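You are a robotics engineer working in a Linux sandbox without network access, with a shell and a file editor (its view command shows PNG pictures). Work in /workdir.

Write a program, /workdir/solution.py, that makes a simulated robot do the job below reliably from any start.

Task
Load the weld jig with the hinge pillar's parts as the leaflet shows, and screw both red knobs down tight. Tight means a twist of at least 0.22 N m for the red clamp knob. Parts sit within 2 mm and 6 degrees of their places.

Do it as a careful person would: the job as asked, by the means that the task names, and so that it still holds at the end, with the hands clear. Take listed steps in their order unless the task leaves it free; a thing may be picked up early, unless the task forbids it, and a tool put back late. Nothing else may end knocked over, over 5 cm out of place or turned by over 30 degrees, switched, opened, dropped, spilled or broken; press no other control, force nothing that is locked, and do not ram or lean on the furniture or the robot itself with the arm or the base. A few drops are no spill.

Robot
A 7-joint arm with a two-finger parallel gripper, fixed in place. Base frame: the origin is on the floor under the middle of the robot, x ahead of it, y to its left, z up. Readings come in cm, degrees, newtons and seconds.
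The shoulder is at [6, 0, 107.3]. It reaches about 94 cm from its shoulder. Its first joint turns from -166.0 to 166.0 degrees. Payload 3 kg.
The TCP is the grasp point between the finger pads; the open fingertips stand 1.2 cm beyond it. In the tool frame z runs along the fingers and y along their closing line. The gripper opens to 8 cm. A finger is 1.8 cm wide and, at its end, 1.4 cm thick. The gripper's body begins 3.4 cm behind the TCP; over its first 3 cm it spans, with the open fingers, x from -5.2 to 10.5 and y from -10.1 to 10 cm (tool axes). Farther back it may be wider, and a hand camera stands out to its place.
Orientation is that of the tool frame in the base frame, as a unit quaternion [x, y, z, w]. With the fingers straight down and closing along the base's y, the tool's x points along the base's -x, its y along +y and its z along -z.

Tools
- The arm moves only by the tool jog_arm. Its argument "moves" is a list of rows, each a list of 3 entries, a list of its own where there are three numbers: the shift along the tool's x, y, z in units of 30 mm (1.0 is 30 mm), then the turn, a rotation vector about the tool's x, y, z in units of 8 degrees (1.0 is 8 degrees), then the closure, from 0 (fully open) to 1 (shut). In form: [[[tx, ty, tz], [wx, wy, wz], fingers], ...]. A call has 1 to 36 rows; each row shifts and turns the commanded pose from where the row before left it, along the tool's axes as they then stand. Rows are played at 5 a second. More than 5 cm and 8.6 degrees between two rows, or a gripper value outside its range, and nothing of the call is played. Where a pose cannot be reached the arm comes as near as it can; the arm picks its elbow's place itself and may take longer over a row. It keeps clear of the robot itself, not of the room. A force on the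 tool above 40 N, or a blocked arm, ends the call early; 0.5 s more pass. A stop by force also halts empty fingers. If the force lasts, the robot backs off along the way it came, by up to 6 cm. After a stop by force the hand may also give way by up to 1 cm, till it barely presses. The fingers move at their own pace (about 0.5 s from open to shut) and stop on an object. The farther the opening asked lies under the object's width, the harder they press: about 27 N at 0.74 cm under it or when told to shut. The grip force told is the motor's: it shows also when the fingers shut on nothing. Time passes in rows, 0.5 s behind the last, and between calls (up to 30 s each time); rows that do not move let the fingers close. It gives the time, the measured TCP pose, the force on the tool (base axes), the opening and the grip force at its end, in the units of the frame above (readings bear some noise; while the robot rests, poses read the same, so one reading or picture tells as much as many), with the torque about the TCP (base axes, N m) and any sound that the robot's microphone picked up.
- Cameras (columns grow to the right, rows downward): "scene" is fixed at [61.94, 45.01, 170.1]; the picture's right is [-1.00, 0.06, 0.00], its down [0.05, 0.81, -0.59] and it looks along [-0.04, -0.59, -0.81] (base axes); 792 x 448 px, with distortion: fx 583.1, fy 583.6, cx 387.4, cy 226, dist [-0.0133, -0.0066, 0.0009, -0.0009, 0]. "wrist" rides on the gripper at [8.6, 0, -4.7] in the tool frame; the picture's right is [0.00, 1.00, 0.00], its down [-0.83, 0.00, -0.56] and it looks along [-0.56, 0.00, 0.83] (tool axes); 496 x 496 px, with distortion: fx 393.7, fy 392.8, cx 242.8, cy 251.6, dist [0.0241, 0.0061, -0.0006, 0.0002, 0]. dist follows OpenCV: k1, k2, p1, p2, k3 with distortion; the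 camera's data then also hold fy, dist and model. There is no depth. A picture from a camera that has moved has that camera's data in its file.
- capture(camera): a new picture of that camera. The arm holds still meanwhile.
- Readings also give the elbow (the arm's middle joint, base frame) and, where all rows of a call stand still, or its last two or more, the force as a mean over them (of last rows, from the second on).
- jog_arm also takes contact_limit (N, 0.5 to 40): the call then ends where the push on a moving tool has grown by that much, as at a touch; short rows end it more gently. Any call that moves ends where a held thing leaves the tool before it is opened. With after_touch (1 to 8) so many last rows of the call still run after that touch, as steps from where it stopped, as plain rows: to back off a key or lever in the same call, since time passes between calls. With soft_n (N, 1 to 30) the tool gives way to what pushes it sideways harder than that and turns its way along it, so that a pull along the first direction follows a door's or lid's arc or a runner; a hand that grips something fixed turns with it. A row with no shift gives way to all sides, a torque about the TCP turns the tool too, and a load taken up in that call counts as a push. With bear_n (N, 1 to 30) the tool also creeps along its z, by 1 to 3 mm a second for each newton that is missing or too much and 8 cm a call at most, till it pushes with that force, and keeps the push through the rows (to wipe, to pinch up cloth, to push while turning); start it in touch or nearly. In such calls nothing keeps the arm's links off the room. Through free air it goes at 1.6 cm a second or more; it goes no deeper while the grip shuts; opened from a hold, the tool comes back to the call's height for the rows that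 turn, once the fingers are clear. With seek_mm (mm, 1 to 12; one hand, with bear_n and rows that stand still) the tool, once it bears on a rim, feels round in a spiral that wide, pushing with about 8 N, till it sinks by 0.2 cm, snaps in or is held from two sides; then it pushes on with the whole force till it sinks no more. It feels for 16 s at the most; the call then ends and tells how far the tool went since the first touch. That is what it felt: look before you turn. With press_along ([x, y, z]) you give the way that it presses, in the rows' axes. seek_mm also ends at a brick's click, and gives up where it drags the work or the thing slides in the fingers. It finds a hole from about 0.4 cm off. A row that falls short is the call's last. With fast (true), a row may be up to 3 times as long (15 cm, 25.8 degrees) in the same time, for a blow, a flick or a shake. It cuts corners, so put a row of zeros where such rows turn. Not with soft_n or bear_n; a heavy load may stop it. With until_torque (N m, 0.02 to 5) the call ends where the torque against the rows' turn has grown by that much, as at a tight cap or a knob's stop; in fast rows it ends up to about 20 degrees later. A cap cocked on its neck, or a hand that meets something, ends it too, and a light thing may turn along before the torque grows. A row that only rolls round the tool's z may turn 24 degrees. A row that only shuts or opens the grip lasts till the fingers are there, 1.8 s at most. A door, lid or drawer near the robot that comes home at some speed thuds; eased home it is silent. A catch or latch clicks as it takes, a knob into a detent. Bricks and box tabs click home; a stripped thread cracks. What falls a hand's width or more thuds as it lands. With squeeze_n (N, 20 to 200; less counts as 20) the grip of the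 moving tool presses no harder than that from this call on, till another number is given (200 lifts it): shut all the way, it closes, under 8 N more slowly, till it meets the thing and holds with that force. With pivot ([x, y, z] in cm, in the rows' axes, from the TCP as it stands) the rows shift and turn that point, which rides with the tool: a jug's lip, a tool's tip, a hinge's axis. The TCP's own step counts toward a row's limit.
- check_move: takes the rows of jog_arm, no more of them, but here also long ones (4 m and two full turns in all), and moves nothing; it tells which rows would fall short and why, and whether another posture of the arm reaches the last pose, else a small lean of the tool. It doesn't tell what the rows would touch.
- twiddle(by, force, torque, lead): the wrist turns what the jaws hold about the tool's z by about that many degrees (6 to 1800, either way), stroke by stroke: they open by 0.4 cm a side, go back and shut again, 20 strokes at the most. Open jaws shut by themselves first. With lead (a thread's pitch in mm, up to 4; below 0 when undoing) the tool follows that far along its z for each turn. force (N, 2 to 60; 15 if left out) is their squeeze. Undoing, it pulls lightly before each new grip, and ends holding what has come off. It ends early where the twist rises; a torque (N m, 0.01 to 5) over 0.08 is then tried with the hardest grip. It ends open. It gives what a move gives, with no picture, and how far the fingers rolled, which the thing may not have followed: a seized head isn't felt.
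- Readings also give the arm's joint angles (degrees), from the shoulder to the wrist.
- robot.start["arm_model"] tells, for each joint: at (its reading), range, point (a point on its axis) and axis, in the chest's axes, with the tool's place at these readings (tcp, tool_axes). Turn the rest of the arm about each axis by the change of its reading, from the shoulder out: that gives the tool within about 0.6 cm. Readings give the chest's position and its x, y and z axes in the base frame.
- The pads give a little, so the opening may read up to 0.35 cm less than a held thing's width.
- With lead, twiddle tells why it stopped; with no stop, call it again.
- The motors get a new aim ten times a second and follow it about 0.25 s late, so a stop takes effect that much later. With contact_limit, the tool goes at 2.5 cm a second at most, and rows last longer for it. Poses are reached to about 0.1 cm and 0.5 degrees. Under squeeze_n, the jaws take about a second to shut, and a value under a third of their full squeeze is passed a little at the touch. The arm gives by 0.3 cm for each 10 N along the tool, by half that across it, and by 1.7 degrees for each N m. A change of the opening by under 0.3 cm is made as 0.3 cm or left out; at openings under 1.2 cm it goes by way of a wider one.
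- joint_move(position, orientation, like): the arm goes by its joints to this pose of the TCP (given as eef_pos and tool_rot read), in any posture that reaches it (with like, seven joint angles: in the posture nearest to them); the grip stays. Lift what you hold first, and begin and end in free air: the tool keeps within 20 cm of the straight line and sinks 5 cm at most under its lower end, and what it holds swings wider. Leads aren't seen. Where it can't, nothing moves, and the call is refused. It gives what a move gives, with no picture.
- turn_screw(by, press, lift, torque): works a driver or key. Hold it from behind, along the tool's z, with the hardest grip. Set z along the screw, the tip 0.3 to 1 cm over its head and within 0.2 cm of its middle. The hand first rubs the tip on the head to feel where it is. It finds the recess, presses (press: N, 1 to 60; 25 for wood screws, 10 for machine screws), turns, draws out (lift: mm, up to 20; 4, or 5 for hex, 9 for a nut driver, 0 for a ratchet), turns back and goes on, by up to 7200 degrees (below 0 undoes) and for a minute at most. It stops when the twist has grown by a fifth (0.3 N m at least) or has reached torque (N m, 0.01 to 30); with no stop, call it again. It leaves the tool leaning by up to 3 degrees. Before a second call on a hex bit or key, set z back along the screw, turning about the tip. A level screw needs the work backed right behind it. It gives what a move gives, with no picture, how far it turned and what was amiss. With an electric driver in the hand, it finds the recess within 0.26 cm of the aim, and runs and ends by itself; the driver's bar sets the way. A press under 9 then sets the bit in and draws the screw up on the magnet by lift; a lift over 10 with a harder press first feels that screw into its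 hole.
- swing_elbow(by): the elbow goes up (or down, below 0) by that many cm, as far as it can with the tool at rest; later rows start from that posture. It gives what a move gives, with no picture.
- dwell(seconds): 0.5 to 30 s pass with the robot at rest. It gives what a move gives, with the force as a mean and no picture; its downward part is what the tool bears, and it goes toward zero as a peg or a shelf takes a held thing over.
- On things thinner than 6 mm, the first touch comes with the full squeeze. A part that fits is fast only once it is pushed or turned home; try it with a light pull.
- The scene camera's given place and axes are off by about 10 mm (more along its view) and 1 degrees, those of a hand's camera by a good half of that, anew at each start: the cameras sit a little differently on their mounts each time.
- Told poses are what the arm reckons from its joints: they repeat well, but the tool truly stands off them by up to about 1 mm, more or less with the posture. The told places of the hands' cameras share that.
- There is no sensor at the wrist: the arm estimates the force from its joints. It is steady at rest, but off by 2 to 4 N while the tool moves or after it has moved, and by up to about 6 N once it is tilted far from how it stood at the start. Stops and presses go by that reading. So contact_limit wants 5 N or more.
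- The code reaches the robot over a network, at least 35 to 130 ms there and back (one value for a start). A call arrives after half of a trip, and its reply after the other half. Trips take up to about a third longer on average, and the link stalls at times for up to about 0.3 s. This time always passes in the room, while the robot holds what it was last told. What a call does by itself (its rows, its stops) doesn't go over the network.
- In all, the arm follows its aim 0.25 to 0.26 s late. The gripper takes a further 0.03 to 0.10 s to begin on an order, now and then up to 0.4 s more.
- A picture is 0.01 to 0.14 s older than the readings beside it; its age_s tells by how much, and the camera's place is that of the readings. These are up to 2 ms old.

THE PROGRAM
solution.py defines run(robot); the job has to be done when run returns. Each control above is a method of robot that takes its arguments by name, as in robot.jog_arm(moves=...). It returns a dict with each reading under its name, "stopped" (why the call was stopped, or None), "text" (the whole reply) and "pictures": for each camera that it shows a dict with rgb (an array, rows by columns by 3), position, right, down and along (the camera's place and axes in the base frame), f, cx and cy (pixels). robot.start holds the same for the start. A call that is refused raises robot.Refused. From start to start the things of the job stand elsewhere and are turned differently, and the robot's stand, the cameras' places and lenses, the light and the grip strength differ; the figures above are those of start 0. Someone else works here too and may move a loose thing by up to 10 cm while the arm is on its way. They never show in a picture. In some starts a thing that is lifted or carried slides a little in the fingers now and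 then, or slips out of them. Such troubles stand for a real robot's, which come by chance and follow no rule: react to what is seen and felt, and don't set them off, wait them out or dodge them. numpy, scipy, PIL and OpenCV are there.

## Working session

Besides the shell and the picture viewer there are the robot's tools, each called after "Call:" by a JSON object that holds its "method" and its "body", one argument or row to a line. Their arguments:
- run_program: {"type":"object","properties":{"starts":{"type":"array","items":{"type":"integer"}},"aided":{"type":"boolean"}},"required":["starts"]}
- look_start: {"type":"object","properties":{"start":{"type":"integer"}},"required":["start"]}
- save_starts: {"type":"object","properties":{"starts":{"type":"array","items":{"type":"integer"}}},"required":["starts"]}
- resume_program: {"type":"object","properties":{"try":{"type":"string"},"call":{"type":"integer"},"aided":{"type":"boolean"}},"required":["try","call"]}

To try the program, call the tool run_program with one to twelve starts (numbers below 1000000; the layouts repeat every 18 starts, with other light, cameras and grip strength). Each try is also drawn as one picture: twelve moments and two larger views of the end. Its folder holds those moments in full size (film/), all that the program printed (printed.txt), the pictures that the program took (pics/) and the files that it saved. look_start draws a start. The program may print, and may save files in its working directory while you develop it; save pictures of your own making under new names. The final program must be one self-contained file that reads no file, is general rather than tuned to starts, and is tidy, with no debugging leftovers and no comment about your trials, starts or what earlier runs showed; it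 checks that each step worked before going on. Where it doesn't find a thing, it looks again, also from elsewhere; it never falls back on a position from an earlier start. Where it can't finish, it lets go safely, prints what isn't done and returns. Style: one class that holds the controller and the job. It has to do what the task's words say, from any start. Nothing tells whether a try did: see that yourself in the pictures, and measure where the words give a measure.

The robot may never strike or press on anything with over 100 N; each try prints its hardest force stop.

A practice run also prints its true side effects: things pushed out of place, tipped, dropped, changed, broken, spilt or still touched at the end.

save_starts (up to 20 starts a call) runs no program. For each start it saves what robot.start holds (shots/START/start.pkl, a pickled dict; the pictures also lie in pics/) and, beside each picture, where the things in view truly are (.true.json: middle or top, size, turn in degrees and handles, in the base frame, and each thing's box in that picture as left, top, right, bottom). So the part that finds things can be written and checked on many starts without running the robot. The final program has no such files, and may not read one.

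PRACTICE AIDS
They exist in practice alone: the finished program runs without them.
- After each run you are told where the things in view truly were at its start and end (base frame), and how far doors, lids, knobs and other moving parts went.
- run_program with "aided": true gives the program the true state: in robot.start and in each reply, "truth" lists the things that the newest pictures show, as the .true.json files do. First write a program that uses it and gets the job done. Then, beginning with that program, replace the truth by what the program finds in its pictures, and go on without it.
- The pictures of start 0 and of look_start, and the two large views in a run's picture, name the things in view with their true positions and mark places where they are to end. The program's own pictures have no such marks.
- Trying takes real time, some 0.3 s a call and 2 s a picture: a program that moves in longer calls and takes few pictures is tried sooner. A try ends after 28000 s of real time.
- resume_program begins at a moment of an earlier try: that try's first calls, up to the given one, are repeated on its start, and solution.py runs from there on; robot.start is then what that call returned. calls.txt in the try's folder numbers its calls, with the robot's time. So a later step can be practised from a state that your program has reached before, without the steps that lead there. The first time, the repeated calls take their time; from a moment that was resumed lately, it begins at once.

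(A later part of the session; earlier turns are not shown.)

```bash
cd /workdir; ls; wc -l src/*.py dev/*.py; cat src/a_head.py
```

```text
__pycache__
base.py
build.sh
c1.py
core.py
dev
geo.py
lv.py
m1.py
m2.py
m3.py
m4.py
m5.py
meas.py
mont.py
pics
runs
rv.py
shots
solution.py
src
start0
t_det.py
t_plan.py
tmp
  214 src/a_head.py
  202 src/b_motion.py
  201 src/c_vision.py
  160 src/d_find.py
   90 src/e_plan.py
   98 src/f_job.py
    3 dev/full.py
   70 dev/hooks.py
    8 dev/t1.py
 1046 total
"""Loads the hinge pillar's parts into the weld jig and screws both clamp knobs tight.

The wrist camera is calibrated on the jig, and every part is found by fitting the edges
of its model to the pictures: on the bench, in the fingers and on its seat.
Lengths are in cm and angles in degrees; a pose is a 4 x 4 matrix in the base frame.
"""
from itertools import combinations, product
from types import SimpleNamespace

import cv2
import numpy as np
from numpy.linalg import inv, norm
from scipy.spatial.transform import Rotation

UP = np.array([0.0, 0.0, 1.0])


def frame(position=(0, 0, 0), turn=(0, 0, 0)):
    """Pose, or stack of poses, from positions and rotation vectors."""
    position, turn = np.broadcast_arrays(np.asarray(position, float), np.asarray(turn, float))
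    pose = np.zeros(position.shape[:-1] + (4, 4))
    matrices = Rotation.from_rotvec(turn.reshape(-1, 3).copy(), degrees=True).as_matrix()
    pose[..., :3, :3] = matrices.reshape(position.shape + (3,))
    pose[..., :3, 3] = position
    pose[..., 3, 3] = 1
    return pose


def spin(angle):
    """Turn, or stack of turns, about z."""
    return frame(turn=np.multiply.outer(angle, UP))


def raised(pose, height):
    return frame(np.multiply.outer(height, UP)) @ pose


def carry(pose, points):
    """Points given in a pose's frame, seen from its parent frame."""
    return points @ np.swapaxes(pose[..., :3, :3], -1, -2) + pose[..., None, :3, 3]


def turn_of(pose):
    return Rotation.from_matrix(pose[..., :3, :3]).as_rotvec(degrees=True)


def unit(vectors):
    return vectors / (norm(vectors, axis=-1, keepdims=True) + 1e-12)


def dot(first, second):
    return np.sum(first * second, axis=-1)


def bearing(vectors):
    return np.degrees(np.arctan2(vectors[..., 1], vectors[..., 0]))


def steps(limit, step):
    """Multiples of step from -limit to limit."""
    count = int(limit / step + 1e-6)
    return np.arange(-count, count + 1) * step


def grid(*axes):
    return np.stack(np.meshgrid(*axes, indexing="ij"), -1).reshape(-1, len(axes)).astype(float)


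def circle(x, y, radius, z, count):
    angle = np.arange(count) * 2 * np.pi / count
    return np.c_[x + radius * np.cos(angle), y + radius * np.sin(angle), np.full(count, z)]


def paired(*boxes):
    """The boxes and their mirror images across y = 0."""
    return [*boxes, *((x0, x1, -y1, -y0, z0, z1) for x0, x1, y0, y1, z0, z1 in boxes)]


def hat(length, crown, brim, height, sheet, flipped=False):
    """Boxes of a sheet bent to a hat section that runs along x."""
    top, foot = (height - sheet, height), (0, sheet)
    if flipped:
        top, foot = foot, top
    return [(-length, length, -crown, crown, *top),
            *paired((-length, length, crown - sheet, crown, 0, height),
                    (-length, length, crown - sheet, brim, *foot))]


def solid(boxes=(), rods=(), rings=(), spacing=0.35, mesh=0.4, **traits):
    """Model made of boxes (x0, x1, y0, y1, z0, z1), upright rods (x, y, r, z0, z1) and visible
    circles (x, y, r, z). It holds points on its sharp edges, on its surface and in its body."""
    boxes = np.reshape(boxes, (-1, 3, 2)).astype(float)
    edges, tangents, surface, body, corners = [], [], [], [], []
    for box in boxes:
        for axis, (low, high) in enumerate(box):
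            count = int(np.ceil((high - low) / spacing))
            lines = list(box)
            lines[axis] = low + (high - low) * (np.arange(count) + 0.5) / count
            points = grid(*lines)
            surface.append(points)
            if high - low > 0.45:
                touched = np.all(np.abs(points[:, None] - boxes.mean(2)) < np.ptp(boxes, axis=2) / 2 + 0.01, axis=2)
                edges.append(points[touched.sum(1) == 1])
                tangents.append(np.tile(np.eye(3)[axis], (len(edges[-1]), 1)))
        surface.append(grid(*(np.arange(low + 0.3, high, mesh) if high - low > 0.5 else [high]
                              for low, high in box[:2]), box[2, 1:]))
        body.append(grid(*(low + (high - low) * np.array([0.15, 0.5, 0.85] if high - low > 2.5 else [0.5])
                           for low, high in box)))
        corners.append(grid(*box))
    for x, y, radius, low, high in rods:
        surface += [circle(x, y, radius, z, int(8 + 10 * radius)) for z in np.append(np.arange(high, low, -0.5), low)]
        body.append(circle(x, y, 0.78 * radius, high, 8))
        corners.append(np.vstack([circle(x, y, radius, z, 16) for z in (low, high)]))
    for x, y, radius, z in rings:
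        edges.append(circle(x, y, radius, z, int(np.clip(45 * radius, 10, 48))))
        tangents.append(unit(np.cross(UP, edges[-1] - (x, y, z))))
        surface.append(circle(x, y, radius, z, 8))
    hull = np.vstack(corners)
    bounds = np.c_[hull.min(0), hull.max(0)]
    return SimpleNamespace(boxes=boxes, rods=np.reshape(rods, (-1, 5)), edges=np.vstack(edges),
                           tangents=np.vstack(tangents), surface=np.vstack(surface), body=np.vstack(body),
                           corners=corners, hull=hull, bounds=bounds, middle=bounds.mean(1),
                           radius=norm(hull - bounds.mean(1), axis=1).max(), **traits)


# The jig's frame lies on the bench under its middle, x along it and y away from the robot.
STUDS = [(-5.8, 0), (5.8, 0)]
MIDDLE_PINS = [(-1.6, 0), (1.6, 0)]
OUTER_PINS = list(product((-10.6, 10.6), (-1.6, 1.6)))

MODELS = {
    "jig": solid(
        boxes=[(-17.46, 17.46, -6.95, 6.95, 0, 0.98)] + [(x - half, x + half, -3, 3, 0.98, 2.2) for x, half in
                                              ((0, 2.6), (-5.8, 1.2), (5.8, 1.2), (-10.6, 1.8), (10.6, 1.8))],
        rods=[(*at, 0.4, 2.2, top) for places, top in ((STUDS, 8.78), (MIDDLE_PINS, 3.2), (OUTER_PINS, 3.8))
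              for at in places],
        rings=[(*at, radius, top) for places, radius, top in
               ((STUDS, 0.3, 8.88), (MIDDLE_PINS, 0.18, 3.6), (OUTER_PINS, 0.18, 4.2)) for at in places],
        mesh=1.2),
    "leaflet": solid(boxes=[(-21, 21, 0, 0.05, 0, 29.7)], spacing=0.6, mesh=1.2),
    "channel": solid(
        boxes=hat(14.5, 3.75, 5.2, 2.95, 0.15, flipped=True),
        rings=[(*at, 0.47, z) for at in STUDS + MIDDLE_PINS + OUTER_PINS for z in (0, 0.15)],
        mesh=1.2, colour="grey", folds=2),
    "hinge plate": solid(
        boxes=[(-2.6, 3.1, -3.1, 3.1, 0, 0.3), (2.8, 3.1, -3.1, 3.1, 0, 2.2)],
        rings=[(0, y, 0.47, z) for y in (-1.6, 1.6) for z in (0, 0.3)],
        colour="grey", folds=1),
    "nut": solid(
        rods=[(0, 0, 0.8, 0.22, 1.25), (0, 0, 1.1, 0, 0.22)],
        rings=[(0, 0, 0.8, 1.25), (0, 0, 0.45, 1.25), (0, 0, 1.1, 0.22), (0, 0, 1.1, 0), (0, 0, 0.45, 0)],
        colour="yellow", folds=24),
    "bulkhead": solid(
        boxes=[(-1.2, 1.5, -3.4, 3.4, 0, 0.2), (1.3, 1.5, -3.4, 3.4, 0, 2.6)],
        rings=[(0, 0, 0.47, z) for z in (0, 0.2)],
        colour="brown", folds=1),
    "tube": solid(
        rods=[(0, 0, 0.9, 0, 4.2)],
        rings=[(0, 0, radius, z) for radius in (0.88, 0.55) for z in (0, 4.2)],
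        colour="grey", folds=24),
    "closing plate": solid(
        boxes=hat(7.8, 2.08, 5.2, 1.55, 0.15), rods=[(0, 0, 0.4, 1.55, 2.2)],
        rings=[(*at, 0.47, z) for at in STUDS for z in (1.4, 1.55)] + [(0, 0, 0.18, 2.55)],
        mesh=0.8, colour="grey", folds=2),
    "saddle": solid(
        boxes=hat(1.7, 2.35, 4.2, 1.6, 0.18), rings=[(0, 0, 0.47, z) for z in (1.42, 1.6)],
        colour="grey", folds=2),
    "bridge": solid(
        boxes=[(-1.1, 1.1, -5, 5, 1.5, 2.6), *paired((-1.1, 1.1, 2.3, 5, 0, 1.5))],
        rings=[(0, 0, 0.55, 2.6), (0, 0, 0.55, 1.5)],
        colour="yellow", folds=2),
    "knob": solid(
        rods=[(0, 0, 1.7, 1.1, 2.2), (0, 0, 0.9, 0, 1.1)],
        rings=[(0, 0, 1.7, 1.1), (0, 0, 1.7, 2.2), (0, 0, 1.5, 2.4), (0, 0, 0.9, 0)],
        colour="red", folds=24),
}

# The leaflet's steps in their order: each kind of part with its seats (x, y, z, turn) on the jig.
SEATS = {
    "channel": [(0, 0, 2.2, 0)],
    "hinge plate": [(10.6, 0, 2.35, 0), (-10.6, 0, 2.35, 180)],
    "nut": [(*at, 2.65, 0) for at in OUTER_PINS],
    "bulkhead": [(1.6, 0, 2.35, 0), (-1.6, 0, 2.35, 180)],
    "tube": [(*at, 2.35, 0) for at in STUDS],
    "closing plate": [(0, 0, 5.15, 0)],
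    "saddle": [(0, 0, 5.3, 0)],
    "bridge": [(*at, 5.3, 0) for at in STUDS],
    "knob": [(*at, 7.9, 0) for at in STUDS],
}

# Height over its seat at which a part meets the tips of its pins.
ENTRY = {"channel": 6.7, "hinge plate": 1.85, "nut": 1.55, "bulkhead": 1.25, "tube": 6.55,
         "closing plate": 2.35, "saddle": 1.4, "bridge": 2.1, "knob": 1.0}

# Faces to grip: the axis to close along, their middle, half length and half height, and the opening on them.
# The channel is too wide for the fingers, so they are spread inside it.
GRIPS = {
    "channel": [("y", (0, 0, 2.25), 0.6, 0.7, 4.6)],
    "hinge plate": [("x", (2.95, 0, 1.3), 3.1, 0.9, 0.3)],
    "nut": [("y", (0, 0, 0.72), 0.25, 0.5, 1.6)],
    "bulkhead": [("x", (1.4, 0, 1.45), 3.4, 1.15, 0.2)],
    "tube": [("y", (0, 0, 2.1), 0.25, 2.1, 1.8)],
    "closing plate": [("y", (0, 0, 0.85), 4, 0.6, 4.16)],
    "saddle": [("y", (0, 0, 0.9), 1.7, 0.6, 4.7)],
    "bridge": [("x", (0, 0, 2.05), 5, 0.55, 2.2)],
    "knob": [("y", (0, 0, 1.65), 0.25, 0.55, 3.4)],
}

# The hand's half at y > 0 as boxes in the tool frame; a finger's y counts from its pad.
FINGER = np.reshape([(-0.9, 0.9, 0, 1.35, -0.55, 1.2), (-0.95, 0.95, 0, 1.7, -1.05, -0.55),
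                     (-1.0, 1.0, 0, 2.0, -1.4, -1.05), (-1.05, 1.05, 0, 2.65, -3.4, -1.4)], (-1, 3, 2))
PALM = np.reshape([(-2.05, 2.05, -1, 10.1, -5.2, -3.4), (-2.7, 2.7, -1, 10.3, -10, -5.2),
                   (-5.25, -2, -1, 1.6, -7.6, -4.1), (7.2, 11.4, -1, 1.4, -7.7, -3.8),
                   (2, 9, -1, 1.4, -10, -5.8), (-6, 6, -1, 6, -32, -9.5)], (-1, 3, 2))
```

```bash
cd /workdir; cat src/b_motion.py
```

```text
class JigLoader:
    """Moves the arm, reads the wrist camera and loads the jig step by step."""

    def __init__(self, robot):
        self.robot = robot
        self.state = robot.start
        self.bias = np.zeros(3)     # offset of the tool's readings from the camera's
        self.shoulder = np.add(robot.start["chest position"], robot.start["arm_model"]["point"][1])
        self.camera = inv(self.tool) @ self.told_eye(robot.start["pictures"]["wrist"])
        self.mount = np.eye(4)      # correction of the camera's told place
        self.bench = 74.0           # height of the bench top, refined on the jig
        self.opening = 8.0          # the opening asked of the fingers
        self.things = []            # all that has been found, each with its kind and pose
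        self.views = []             # pictures of the bench from above
        self.jig = None
        self.held = None
        self.grasp = None

    # ---------------------------------------------------------------- arm

    @property
    def tool(self):
        return frame(self.state["eef_pos"] + self.bias, Rotation.from_quat(self.state["tool_rot"]).as_rotvec(degrees=True))

    def unfold(self, poses):
        """Tool poses as position, heading of the camera's side from the arm's direction, and tilt."""
        axis = np.cross(-UP, poses[..., :3, 2])
        tilt = unit(axis) * np.degrees(np.arccos(np.clip(-poses[..., 2, 2:3], -1, 1)))
        heading = bearing((frame(turn=-tilt) @ poses)[..., :3, 0]) - bearing(poses[..., :3, 3] - self.shoulder)
        return np.concatenate([poses[..., :3, 3], (heading[..., None] - 45) % 360 + 45, tilt[..., :2]], -1)

    def fold(self, values):
        heading = values[..., 3] + bearing(values[..., :3] - self.shoulder)
        tilt = np.concatenate([values[..., 4:], 0 * values[..., :1]], -1)
        return frame(values[..., :3], tilt) @ spin(heading) @ frame(turn=(180, 0, 0))

    def strain(self, poses):
        """Cost of the arm's posture at tool poses, elbow up; infinite where they are out of reach."""
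        upper, fore = 32.66, 39.28
        along, side = poses[..., :3, 2], poses[..., :3, 0]
        flange = poses[..., :3, 3] - 20.7 * along - self.shoulder
        forearm = unit(flange * (1, 1, 0))
        for _ in range(8):
            offset = unit(forearm - dot(forearm, along)[..., None] * along)
            wrist = flange - 8.8 * offset
            span = norm(wrist, axis=-1)
            bend = np.arccos(np.clip((span ** 2 + fore ** 2 - upper ** 2) / (2 * span * fore), -1, 1))
            slope = (np.arcsin(wrist[..., 2] / span) - bend - np.radians(12.1))[..., None]
            forearm = unit(wrist * (1, 1, 0)) * np.cos(slope) + UP * np.sin(slope)
        roll = np.degrees(np.arctan2(dot(np.cross(side, offset), along), -dot(offset, side)))
        heading = self.unfold(poses)[..., 3]
        roll = 180 - heading + (roll + heading) % 360 - 180
        spare_roll = np.minimum(164 - np.abs(roll + 45), 175 - np.abs(heading - 225))
        spare_span = upper + fore - span
        flexed = np.degrees(np.arccos(np.clip(dot(forearm, along), -1, 1)))
        possible = (spare_span > 0.25) & (span > 27) & (spare_roll > 17) & (flexed > 10) & (offset[..., 2] > -0.8)
        cost = np.maximum(0, 2.5 - spare_span) * 0.6 + np.maximum(0, 40 - spare_roll) * 0.02
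        return np.where(possible, cost + np.maximum(0, 25 - flexed) * 0.03, np.inf)

    def rows(self, path):
        """Rows of jog_arm that lead from the tool's pose through the poses of a path."""
        moves = inv(np.concatenate([self.tool[None], path[:-1]])) @ path
        return [[(move[:3, 3] / 3).tolist(), (turn_of(move) / 8).tolist(), 1 - self.opening / 8] for move in moves]

    def line(self, start, goal, step=4.0):
        """Poses on the straight way from start to goal, a row apart."""
        turn = turn_of(inv(start) @ goal)
        shift = goal[:3, 3] - start[:3, 3]
        count = int(max(1, np.ceil(norm(shift) / step), np.ceil(norm(turn) / min(7.5, 3 * step))))
        share = np.arange(1, count + 1)[:, None] / count
        return frame(share * shift) @ start @ frame(turn=share * turn)

    def follow(self, path, **limits):
        """Plays a path; returns why it was stopped, or None."""
        rows = self.rows(path)
        for first in range(0, len(rows), 36):
            self.state = self.robot.jog_arm(moves=rows[first:first + 36], **limits)
            if self.state["stopped"]:
                break
        return self.state["stopped"]

    def glide(self, goal, step=2.0, **limits):
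        return self.follow(self.line(self.tool, goal, step), **limits)

    def settle(self, goal, tolerance=0.04):
        """Brings the tool to a nearby pose and corrects what the joints' friction leaves over."""
        for _ in range(4):
            error = inv(goal) @ self.tool
            if norm(error[:3, 3]) < tolerance and norm(turn_of(error)) < 10 * tolerance:
                break
            if self.glide(goal, 1.0):
                break

    def feel(self, goal, step=0.45, limit=7):
        """Moves slowly to a pose; tells whether it got there without a touch."""
        return not self.glide(goal, step, contact_limit=limit)

    def set_fingers(self, opening):
        self.opening = opening
        self.state = self.robot.jog_arm(moves=[[[0, 0, 0], [0, 0, 0], 1 - opening / 8]])

    # ---------------------------------------------------------------- room to move

    def obstacles(self, without=None):
        """Points on the surfaces of all known things."""
        clouds = [carry(thing.pose, MODELS[thing.kind].surface) for thing in self.things
                  if thing is not without and thing is not self.held]
        clouds += [carry(thing.pose @ frame((0, -1.2, -0.5)), MODELS[thing.kind].surface)
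                   for thing in self.things if thing.kind == "leaflet"]
        return np.vstack([np.zeros((0, 3)), *clouds])

    @staticmethod
    def hand(*openings):
        """Boxes of the hand's half, with the finger swept through the openings."""
        finger = FINGER.copy()
        finger[:, 1] += (min(openings) / 2, max(openings) / 2)
        return np.concatenate([finger, PALM])

    @staticmethod
    def distances(poses, boxes, points):
        """Distance, axis by axis, of each point from boxes that are mirrored across y = 0, at each pose."""
        local = np.moveaxis((points - poses[..., None, :3, 3]) @ poses[..., :3, :3], -1, 0).astype(np.float32)
        local[1] = np.abs(local[1])
        least = np.full(local.shape[1:], np.inf, np.float32)
        for middle, half in zip(boxes.mean(2).tolist(), (np.ptp(boxes, axis=2) / 2).tolist()):
            apart = [np.abs(local[axis] - middle[axis]) - half[axis] for axis in range(3)]
            least = np.minimum(least, np.maximum(np.maximum(apart[0], apart[1]), apart[2]))
        return least

    def distance(self, poses, boxes, points):
        return self.distances(poses, boxes, points).min(initial=np.inf)

    def headroom(self, poses, boxes):
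        """Height of the mirrored boxes' lowest corner over the bench."""
        upward = poses[..., 2, :3].copy()
        upward[..., 1] = -np.abs(upward[..., 1])
        lowest = (upward[..., None, :, None] * boxes).min(-1).sum(-1).min(-1)
        return poses[..., 2, 3] + lowest - self.bench

    def loads(self, poses):
        """The hand and what it holds at these tool poses, each as its poses and boxes."""
        loads = [(poses, self.hand(self.state["finger_gap"]))]
        if self.held:
            loads.append((poses @ self.grasp.part, MODELS[self.held.kind].bounds[None]))
        return loads

    def route(self, goal):
        """Path up, across and down to a goal that keeps the hand and its load clear of all things."""
        start, end = self.unfold(self.tool), self.unfold(goal)
        step = 2.0 if self.held and self.held.kind == "channel" else 3.5
        count = int(max(norm(end[:3] - start[:3]) / step, norm(end[3:] - start[3:]) / (2 * step))) + 2
        share = (1 - np.cos(np.linspace(0, np.pi, count + 2)))[:, None] / 4 + np.linspace(0, 0.5, count + 2)[:, None]
        straight = start + share * (end - start)
        inward = unit((self.shoulder - straight[:, :3]) * (1, 1, 0)) * np.sin(np.pi * share)
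        cloud = self.obstacles()
        cloud = cloud[cloud[:, 2] > self.bench + 3.5]
        for height, bulge in sorted(product(np.arange(6, 46, 2), (0, 6, 12)), key=sum):
            values = straight.copy()
            values[:, :3] += bulge * inward
            values[:, 2] = np.maximum(values[:, 2], self.bench + height)
            across = self.fold(values)
            if np.isfinite(self.strain(across[2:-2])).all() and all(
                    self.headroom(poses, boxes).min() > 5.2 and self.distance(poses, boxes, cloud) > 1.3
                    for poses, boxes in self.loads(across)):
                corners = [self.tool, *across, goal]
                return np.concatenate([self.line(*leg, 1.3 * step) for leg in zip(corners, corners[1:])])
        return None

    def travel(self, goal):
        """Goes to a pose through free air; tells whether the tool got there."""
        for _ in range(2):
            path = self.route(goal)
            if path is None:
                return False
            if not self.follow(path):
                return True
            if self.held:
                return False
            self.glide(raised(self.tool, 3))
        return False

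    def viewpoints(self, target, distance, slants=(0, 15, 30, 45), headings=range(90, 361, 30)):
        """Tool poses from which the camera looks at a point, the steepest and nearest first."""
        turn, slant = grid(headings, slants).T
        lean = np.degrees(np.arccos(self.camera[2, 2]))
        poses = spin(turn + bearing(target - self.shoulder)) @ frame(turn=(180, 0, 0))
        poses = poses @ frame(turn=np.outer(lean - slant, (0, 1, 0)))
        eyes = poses @ self.camera
        poses = frame(target - distance * eyes[:, :3, 2] - eyes[:, :3, 3]) @ poses
        cost = self.strain(poses) + slant / 30 + np.abs(self.unfold(poses) - self.unfold(self.tool))[:, 3] / 200
        cloud, hand = self.obstacles(), self.hand(0, 8)
        return [poses[i] for i in np.argsort(cost) if np.isfinite(cost[i])
                and self.headroom(poses[i], hand) > 6 and self.distance(poses[i], hand, cloud) > 2]

    def look_at(self, target, distance, **choice):
        """Takes a picture of a point from the best place that can be reached, or returns None."""
        for pose in self.viewpoints(np.asarray(target, float), distance, **choice)[:3]:
            if self.travel(pose):
                return self.look()
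        return None
```

```bash
cd /workdir; cat src/c_vision.py src/d_find.py
```

```text
    # ---------------------------------------------------------------- pictures

    @staticmethod
    def told_eye(picture):
        axes = Rotation.from_matrix(np.c_[picture["right"], picture["down"], picture["along"]])
        return frame(picture["position"], axes.as_rotvec(degrees=True))

    def look(self):
        """Takes a wrist picture and derives its tints and its field of edge directions."""
        picture = self.robot.capture(camera="wrist")["pictures"]["wrist"]
        lens = np.array([[picture["f"], 0, picture["cx"]], [0, picture["fy"], picture["cy"]], [0, 0, 1.0]])
        rgb = np.asarray(picture["rgb"], np.float32)
        maps = cv2.initUndistortRectifyMap(lens, np.array(picture["dist"], float), None, lens,
                                           rgb.shape[1::-1], cv2.CV_32FC1)
        image = cv2.GaussianBlur(cv2.remap(rgb, *maps, cv2.INTER_CUBIC, borderMode=cv2.BORDER_REPLICATE), (0, 0), 0.6)
        smooth = np.maximum(cv2.GaussianBlur(image, (0, 0), 0.8), 0)
        across, down = (cv2.Sobel(smooth, -1, *order, scale=1 / 8) for order in ((1, 0), (0, 1)))
        power = dot(across, across) + dot(down, down)
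        floor = 5 * np.median(power) + (0.012 * smooth.mean(2)) ** 2 + 0.3
        field = (dot(across, across) - dot(down, down) + 2j * dot(across, down)) / (power + floor)
        levels = np.log(smooth + 8)
        eye = self.told_eye(picture)
        if self.held:
            self.held.pose = eye @ inv(self.camera) @ self.grasp.part
        return SimpleNamespace(image=image, field=field.astype(np.complex64), lens=lens, eye=eye,
                               tool=eye @ inv(self.camera), reading=self.tool, gap=self.state["finger_gap"], light=smooth.mean(2), blurred={},
                               red=levels[..., 0] - levels[..., 1], blue=levels[..., 2] - levels[..., 1])

    def project(self, view, points, pose=np.eye(4)):
        local = carry(inv(view.eye @ self.mount) @ pose, points)
        return local[..., :2] / np.maximum(local[..., 2:], 0.5) * np.diag(view.lens)[:2] + view.lens[:2, 2]

    def back_project(self, view, pixels, height):
        """Points at a height that show at these pixels."""
        eye = view.eye @ self.mount
        rays = np.c_[pixels, np.ones(len(pixels))] @ inv(view.lens).T @ eye[:3, :3].T
        return eye[:3, 3] + rays * (height - eye[2, 3]) / np.minimum(rays[:, 2:], -0.05)

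    @staticmethod
    def sample(layer, pixels):
        """Values of a picture's layer at pixels; zero outside the picture."""
        index = np.rint(pixels).astype(int)
        column, row = np.clip(index[..., 0], 0, layer.shape[1] - 1), np.clip(index[..., 1], 0, layer.shape[0] - 1)
        return layer[row, column] * ((column == index[..., 0]) & (row == index[..., 1]))

    @staticmethod
    def screened(points, eye, boxes, rods=(), margin=-0.012):
        """Which points lie behind boxes or rods, as seen from the eye."""
        ray = eye - points
        ray[np.abs(ray) < 1e-9] = 1e-9
        cuts = ((boxes + (-margin, margin))[None] - points[:, None, :, None]) / ray[:, None, :, None]
        enter, leave = np.minimum(cuts[..., 0], cuts[..., 1]).max(2), np.maximum(cuts[..., 0], cuts[..., 1]).min(2)
        hidden = ((leave > enter) & (leave > 0) & (enter < 1)).any(1)
        for x, y, radius, low, high in rods:
            offset, square = points[:, :2] - (x, y), dot(ray[:, :2], ray[:, :2])
            nearest = -dot(offset, ray[:, :2]) / square
            chord = np.sqrt(np.maximum(nearest ** 2 - (dot(offset, offset) - (radius + margin) ** 2) / square, 0))
            ends = np.sort((np.array([low - margin, high + margin]) - points[:, 2:]) / ray[:, 2:])
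            enter, leave = np.maximum(nearest - chord, ends[:, 0]), np.minimum(nearest + chord, ends[:, 1])
            hidden |= (leave > enter) & (leave > 0)
        return hidden

    def finger_boxes(self, view):
        boxes = self.hand(view.gap)[:len(FINGER)].reshape(-1, 6)
        return np.reshape(paired(*boxes), (-1, 3, 2))

    def outline(self, view, thing, pose):
        """Points and tangents on the edges of a thing that a picture would show at this pose."""
        model, eye = MODELS[thing.kind], (view.eye @ self.mount)[None, :3, 3]
        own_eye = carry(inv(pose), eye)[0]
        points, tangents = [model.edges], [model.tangents]
        for x, y, radius, low, high in model.rods:
            toward = own_eye[:2] - (x, y)
            heights = np.arange(low + 0.12, high - 0.2, 0.2)
            for side in (-1, 1):
                angle = np.radians(bearing(toward)) + side * np.arccos(min(1, radius / norm(toward)))
                points.append(grid([x + radius * np.cos(angle)], [y + radius * np.sin(angle)], heights))
                tangents.append(np.tile(UP, (len(heights), 1)))
        points, tangents = np.vstack(points), np.vstack(tangents)
        pixels = self.project(view, points, pose)
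        shown = np.all((pixels > 4) & (pixels < np.array(view.light.shape[::-1]) - 5), axis=1)
        shown &= ~self.screened(points, own_eye, model.boxes, model.rods)
        points, tangents = points[shown], tangents[shown]
        shown = ~self.screened(carry(inv(view.tool) @ pose, points), carry(inv(view.tool), eye)[0],
                               self.finger_boxes(view), margin=0.08)
        middle = carry(pose, model.middle[None])[0]
        for other in self.things:
            screen = MODELS[other.kind]
            offset, sight = carry(other.pose, screen.middle[None])[0] - middle, unit(eye[0] - middle)
            if other is not thing and norm(np.cross(offset, sight)) < screen.radius + model.radius:
                shown &= ~self.screened(carry(inv(other.pose) @ pose, points), carry(inv(other.pose), eye)[0],
                                        screen.boxes, screen.rods, margin=-0.06)
        return points[shown], tangents[shown]

    def normals(self, view, points, tangents, pose):
        pixels = self.project(view, points, pose)
        along = unit(self.project(view, points + 0.01 * tangents, pose) - pixels)
        return pixels, along[..., ::-1] * (-1, 1)

    def agreement(self, field, pixels, normals):
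        """From 1 where a clear edge with that normal runs through a pixel, to -1 where it runs across."""
        return (self.sample(field, pixels) * (normals[..., 0] - 1j * normals[..., 1]) ** 2).real

    def match(self, view, thing, pose, reach):
        """Looks for the picture's edge within reach pixels of each point of a thing's outline."""
        points, tangents = self.outline(view, thing, pose)
        if len(points) < 12:
            return None
        pixels, normals = self.normals(view, points, tangents, pose)
        offsets = steps(reach + 1.5, 0.5)
        profile = 0
        for side in (-1, 0, 1):
            spots = ((pixels + side * normals[:, ::-1] * (1, -1))[:, None] + offsets[:, None] * normals[:, None])
            profile = profile + cv2.remap(view.image, spots.astype(np.float32), None, cv2.INTER_CUBIC,
                                          borderMode=cv2.BORDER_REPLICATE)
        slope = norm(profile[:, 3:] - profile[:, :-3], axis=2)
        offsets = (offsets[3:] + offsets[:-3]) / 2
        peaks = (slope[:, 1:-1] >= slope[:, :-2]) & (slope[:, 1:-1] > slope[:, 2:])
        merit = peaks * np.sqrt(slope[:, 1:-1]) * np.exp(-0.5 * (offsets[1:-1] / (0.8 * reach)) ** 2)
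        best = merit.argmax(1) + 1
        before, at, after = (slope[np.arange(len(best)), best + shift] for shift in (-1, 0, 1))
        miss = offsets[best] + np.clip(0.25 * (before - after) / np.minimum(before - 2 * at + after, -1e-6), -0.5, 0.5)
        found = pixels + miss[:, None] * normals
        weight = np.maximum(self.agreement(view.field, found, normals), 0) * peaks.any(1)
        return SimpleNamespace(view=view, points=points, normals=normals, found=found, weight=weight, miss=miss)

    def solve(self, matches, pose, prior, basis, spread, scale, calibrate=False):
        """Pose that best explains matched edges and lies near the prior one. Its spread is given
        along and about the axes of a basis. On request the camera's mount is solved for as well."""
        spread = np.r_[spread[:3], np.radians(spread[3:]), [1, 1, 1, 0.02, 0.02, 0.02] if calibrate else [0] * 6]
        stiffness = 1 / np.maximum(spread, 1e-6) ** 2
        for _ in range(3):
            drift = [inv(basis) @ pose @ inv(prior) @ basis, self.mount if calibrate else np.eye(4)]
            drift = np.concatenate([np.r_[move[:3, 3], np.radians(turn_of(move))] for move in drift])
            hessian, gradient = np.diag(stiffness), stiffness * drift
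            for seen in matches:
                eye = seen.view.eye @ self.mount
                local = carry(inv(eye) @ pose, seen.points)
                error = dot(self.project(seen.view, seen.points, pose) - seen.found, seen.normals)
                pull = seen.normals * np.diag(seen.view.lens)[:2] / local[:, 2:]
                pull = np.c_[pull, -dot(pull, local[:, :2]) / local[:, 2]]
                based = pull @ (inv(eye) @ basis)[:3, :3]
                rates = np.c_[based, np.cross(carry(inv(basis) @ pose, seen.points), based),
                              -pull, -np.cross(local, pull)]
                weight = seen.weight ** 2 / (scale ** 2 + error ** 2) / 6
                hessian += rates.T @ (rates * weight[:, None])
                gradient += rates.T @ (weight * error)
            change = -np.linalg.solve(hessian, gradient)
            pose = basis @ frame(change[:3], np.degrees(change[3:6])) @ inv(basis) @ pose
            if calibrate:
                self.mount = self.mount @ frame(change[6:9], np.degrees(change[9:]))
        return pose

    def fit(self, views, thing, pose, spread, basis=None, prior=None, reaches=(6, 4, 3, 2), calibrate=False):
        """Draws a thing's outline onto the pictures' edges. Returns its pose and the share that fits."""
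        basis = frame(pose[:3, 3]) if basis is None else basis
        prior = pose if prior is None else prior
        for reach in (*reaches, None):
            matches = [seen for view in views if (seen := self.match(view, thing, pose, reach or 2))]
            if not matches:
                return pose, 0.0
            if reach:
                pose = self.solve(matches, pose, prior, basis, spread, 0.25 * reach, calibrate)
        fits = np.concatenate([seen.weight * np.exp(-0.5 * seen.miss ** 2) for seen in matches])
        return pose, float(fits.sum() / max(len(fits), 30))

    def scan(self, view, thing, typical, poses, blur):
        """Rough scores of many poses that all show the same edges as a typical one."""
        points, tangents = self.outline(view, thing, typical)
        if len(points) < 12:
            return np.zeros(len(poses))
        chosen = np.linspace(0, len(points) - 1, min(len(points), 120)).astype(int)
        if blur not in view.blurred:
            view.blurred[blur] = sum(part * cv2.GaussianBlur(layer.copy(), (0, 0), blur) for part, layer in
                                     ((1, view.field.real), (1j, view.field.imag)))
        normals = self.normals(view, points[chosen], tangents[chosen], typical)[1]
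        return self.agreement(view.blurred[blur], self.project(view, points[chosen], poses), normals).mean(1)

    @staticmethod
    def distinct(model, poses, scores, count, apart):
        """The best poses that lie apart from each other."""
        marks, chosen = carry(poses, grid(*model.bounds)), []
        free = np.isfinite(scores)
        while free.any() and len(chosen) < count:
            chosen.append(np.where(free, scores, -np.inf).argmax())
            free &= norm(marks - marks[chosen[-1]], axis=2).max(1) > apart
        return poses[chosen]

    def locate(self, view, thing, pose, spread, basis=None, step=0.15):
        """Finds a thing near a pose, up to twice its spread away. Returns its pose and the share that fits."""
        model = MODELS[thing.kind]
        basis = frame(pose[:3, 3]) if basis is None else basis
        turn_step = np.degrees(1.5 * step / model.radius)
        ranges = [steps(2 * limit, size) for limit, size in zip(spread, [step] * 3 + [turn_step] * 3)]
        widest = np.argsort([-len(values) for values in ranges])[:3]
        moves = grid(*(values if axis in widest else [0] for axis, values in enumerate(ranges)))
        poses = basis @ frame(moves[:, :3], moves[:, 3:]) @ inv(basis) @ pose
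        scores = self.scan(view, thing, pose, poses, 2.0) - 0.004 * np.sum((moves / np.maximum(spread, 1e-6)) ** 2, 1)
        starts = [pose, *self.distinct(model, poses, scores, 3, 2 * step)]
        return max((self.fit([view], thing, start, spread, basis, pose) for start in starts), key=lambda fit: fit[1])

    # ---------------------------------------------------------------- finding things

    def spot_jig(self, view):
        """Pose of the jig in a picture, from its two copper blocks, or None."""
        warm = cv2.morphologyEx((view.red - view.blue > 0.3).astype(np.uint8), cv2.MORPH_OPEN, np.ones((3, 3)))
        blocks = []
        for contour in cv2.findContours(warm, cv2.RETR_EXTERNAL, cv2.CHAIN_APPROX_SIMPLE)[0]:
            rim = self.back_project(view, contour[:, 0], self.bench + 2)[:, :2].astype(np.float32)
            middle, sides, _ = cv2.minAreaRect(rim)
            if 2.5 < min(sides) < 6 and 4.5 < max(sides) < 8.5:
                blocks.append(np.array([*middle, self.bench]))
        fits = []
        for first, second in combinations(blocks, 2):
            if abs(norm(first - second) - 21.2) < 2.5:
                middle = (first + second) / 2
                along = (first - second) * np.sign(np.cross(first - second, middle - self.shoulder)[2])
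                pose = frame(middle, bearing(along) * UP)
                fits.append(self.locate(view, SimpleNamespace(kind="jig"), pose, (0.6, 0.6, 1, 1, 1, 2), step=0.3))
        pose, share = max(fits, key=lambda fit: fit[1], default=(None, 0))
        return pose if share > 0.4 else None

    def find_jig(self):
        """Looks over the bench from high up until the jig shows."""
        for radius, direction in product((55, 70, 40), (10, 45, -25, 80, -60)):
            place = self.shoulder * (1, 1, 0) + carry(spin(direction), np.array([[radius, 0, self.bench]]))[0]
            view = self.look_at(place, 55, slants=(15, 25), headings=[180])
            pose = self.spot_jig(view) if view else None
            if pose is not None:
                self.jig = SimpleNamespace(kind="jig", seat=None,
                                           pose=frame((*pose[:2, 3], self.bench), bearing(pose[:3, 0]) * UP))
                self.things.append(self.jig)
                return True
        return False

    def on_jig(self, x, y, z=0.0):
        return carry(self.jig.pose, np.array([[x, y, z]], float))[0]

    def calibrate(self):
        """Looks at the jig from several sides and solves for its pose and the camera's mount."""
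        views, matches = [], []
        for x, distance, slant, heading in ((0, 30, 0, 180), (8, 22, 40, 180), (5, 23, 30, 100),
                                            (-8, 20, 10, 180), (-5, 23, 30, 260), (0, 26, 15, 340)):
            view = self.look_at(self.on_jig(x, 0, 2), distance, slants=[slant], headings=[heading, heading - 15])
            if view:
                pose, share = self.locate(view, self.jig, self.jig.pose, (0.8, 0.8, 0.6, 1, 1, 1), step=0.25)
                if share > 0.35:
                    views.append(view)
                    matches.append(self.match(view, self.jig, pose, 2))
        if len(views) < 4:
            return False
        pose, spread = self.jig.pose, (2, 2, 0.5, 0, 0, 3)
        for scale in (10, 3, 1):
            pose = self.solve(matches, pose, self.jig.pose, frame(pose[:3, 3]), spread, scale, calibrate=True)
        self.jig.pose, share = self.fit(views, self.jig, pose, spread, reaches=(3, 2, 2), calibrate=True)
        self.bench = self.jig.pose[2, 3]
        eyes, readings = np.array([view.eye for view in views]), np.array([view.reading for view in views])
        rates = np.vstack([np.c_[reading[:3, :3], np.eye(3)] for reading in readings] + [np.c_[np.zeros((3, 3)), 0.3 * np.eye(3)]])
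        offsets = np.linalg.lstsq(rates, np.r_[(eyes - readings)[:, :3, 3].ravel(), 0, 0, 0], rcond=None)[0]
        turn = Rotation.from_matrix((inv(readings) @ eyes)[:, :3, :3]).mean().as_rotvec(degrees=True)
        self.camera, self.bias = frame(offsets[:3], turn), self.bias + offsets[3:]
        around = self.project(views[0], grid(steps(16, 0.5), (-8.5, -8, 8, 8.5), [0]), self.jig.pose)
        self.tint = [np.median(self.sample(layer, around)) for layer in (views[0].red, views[0].blue)]
        return share > 0.4

    def find_leaflet(self):
        """Finds the leaflet that stands behind the jig, to keep clear of it."""
        leaflet = SimpleNamespace(kind="leaflet", seat=None)
        for distance, slants in ((58, (30, 40)), (66, (20, 45))):
            view = self.look_at(self.on_jig(0, 26, 8), distance, slants=slants, headings=[180])
            if view:
                foot = self.jig.pose @ frame((0, 22, 0.9))
                leaflet.pose, share = self.locate(view, leaflet, foot @ frame(turn=(-30, 0, 0)),
                                                  (6, 5, 0.3, 2, 0, 7), foot, step=0.5)
                if share > 0.45:
                    self.things.append(leaflet)
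                    return

    def mask(self, view, colour):
        """Pixels that have a colour, judged against the bench's tint."""
        red, blue = view.red - self.tint[0], view.blue - self.tint[1]
        return {"bench": (red < 0.12) & (np.abs(blue) < 0.12),
                "grey": (red + blue > 0.16) & (red > 0.06) & (red < 0.36),
                "brown": (red > 0.24) & (red < 0.7) & (blue > -0.2) & (blue < 0.14),
                "yellow": (red > 0.08) & (blue < -0.12),
                "red": (red > 0.45) & (blue > -0.12)}[colour].astype(np.uint8)

    def unexplained(self, view):
        """Pixels over the bench that show neither the fingers nor a known thing."""
        green = cv2.morphologyEx(self.mask(view, "bench"), cv2.MORPH_OPEN, np.ones((9, 9)))
        area = np.zeros_like(green)
        if green.any():
            cv2.fillConvexPoly(area, cv2.convexHull(cv2.findNonZero(green)), 1)
        area = cv2.dilate(area, np.ones((41, 41)))
        shapes = [(view.tool, grid(*box)) for box in self.finger_boxes(view)]
        shapes += [(thing.pose, corners) for thing in self.things for corners in MODELS[thing.kind].corners]
        for pose, corners in shapes:
            if carry(inv(view.eye) @ pose, corners)[:, 2].min() > 1:
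                outline = cv2.convexHull(np.rint(self.project(view, corners, pose)).astype(np.int32))
                cv2.fillConvexPoly(area, outline, 0)
                cv2.polylines(area, [outline], True, 0, 3)
        return area

    def detect(self, view, kind, rests=(np.eye(4),)):
        """Adds the parts of a kind that lie on the bench in a picture, in one of the given attitudes."""
        model, probe = MODELS[kind], SimpleNamespace(kind=kind)
        mask = cv2.morphologyEx(self.mask(view, model.colour) & self.unexplained(view), cv2.MORPH_OPEN, np.ones((2, 2)))
        scale = view.lens[0, 0] / (view.eye[2, 3] - self.bench)
        step = 0.15 + 0.03 * model.radius
        tips = model.body[(model.body @ grid((-1, 1), (-1, 1), [1]).T).argmax(0)]
        filled = cv2.morphologyEx(mask, cv2.MORPH_CLOSE, np.ones((int(1.4 * scale),) * 2))
        _, labels, boxes, _ = cv2.connectedComponentsWithStats(cv2.dilate(filled, np.ones((3, 3))))
        for label, (left, top, width, height, area) in enumerate(boxes[1:], 1):
            if area < 0.2 * scale ** 2 * np.prod(np.sort(np.ptp(model.bounds, axis=1))[:2]):
                continue
            pixels = grid(np.arange(left, left + width, step * scale), np.arange(top, top + height, step * scale))
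            pixels = pixels[self.sample(labels, pixels) == label]
            poses, scores = [np.zeros((0, 4, 4))], [np.zeros(0)]
            for rest in rests:
                mark = model.body.mean(0)
                marks = self.back_project(view, pixels, self.bench + carry(rest, mark[None])[0, 2])
                period = 360 / model.folds if rest[2, 2] ** 2 > 0.99 else 360
                for turn in spin(np.arange(0, period, max(15 * (period == 15), np.degrees(1.5 * step / model.radius)))):
                    attitude = turn @ rest
                    trials = np.tile(attitude, (len(marks), 1, 1))
                    trials[:, :3, 3] += marks - carry(attitude, mark[None])
                    trials = trials[self.sample(mask, self.project(view, tips, trials)).sum(1) >= len(tips) - 1]
                    cover = self.sample(mask, self.project(view, model.body, trials)).mean(1)
                    trials, cover = trials[cover > 0.7], cover[cover > 0.7]
                    if len(trials):
                        poses.append(trials)
                        scores.append(self.scan(view, probe, trials[len(trials) // 2], trials, 1.5) + 0.3 * cover)
            poses, scores = np.concatenate(poses), np.concatenate(scores)
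            scores[scores < 0.45] = -np.inf
            fits = [self.fit([view], probe, pose, (0.5, 0.5, 0, 0, 0, 8), reaches=(4, 3, 2))
                    for pose in self.distinct(model, poses, scores, 4, 3 * step)]
            for pose, share in sorted(fits, key=lambda fit: -fit[1]):
                if share > 0.5 and not self.occupied(kind, pose):
                    self.things.append(SimpleNamespace(kind=kind, pose=pose, share=share, seat=None))

    def occupied(self, kind, pose):
        """Whether a part at this pose would overlap a known thing."""
        model = MODELS[kind]
        return any(self.distance(pose, model.bounds[None], carry(other.pose, MODELS[other.kind].body.mean(0)[None])) < 0
                   for other in self.things if other is not self.held)

    def loose(self, kind):
        return [thing for thing in self.things if thing.kind == kind and thing.seat is None]

    def detect_all(self, views):
        for kind in sorted(SEATS, key=lambda kind: -np.prod(np.ptp(MODELS[kind].bounds, axis=1)[:2])):
            for view in views:
                self.detect(view, kind)

    def survey(self, places, distance=44):
        """Looks at places on the bench, given in the jig's frame, and adds the parts that show."""
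        views = [self.look_at(self.on_jig(x, y), distance, slants=(10, 25, 40)) for x, y in places]
        views = [view for view in views if view]
        self.views = self.views + views
        self.detect_all(views)
```

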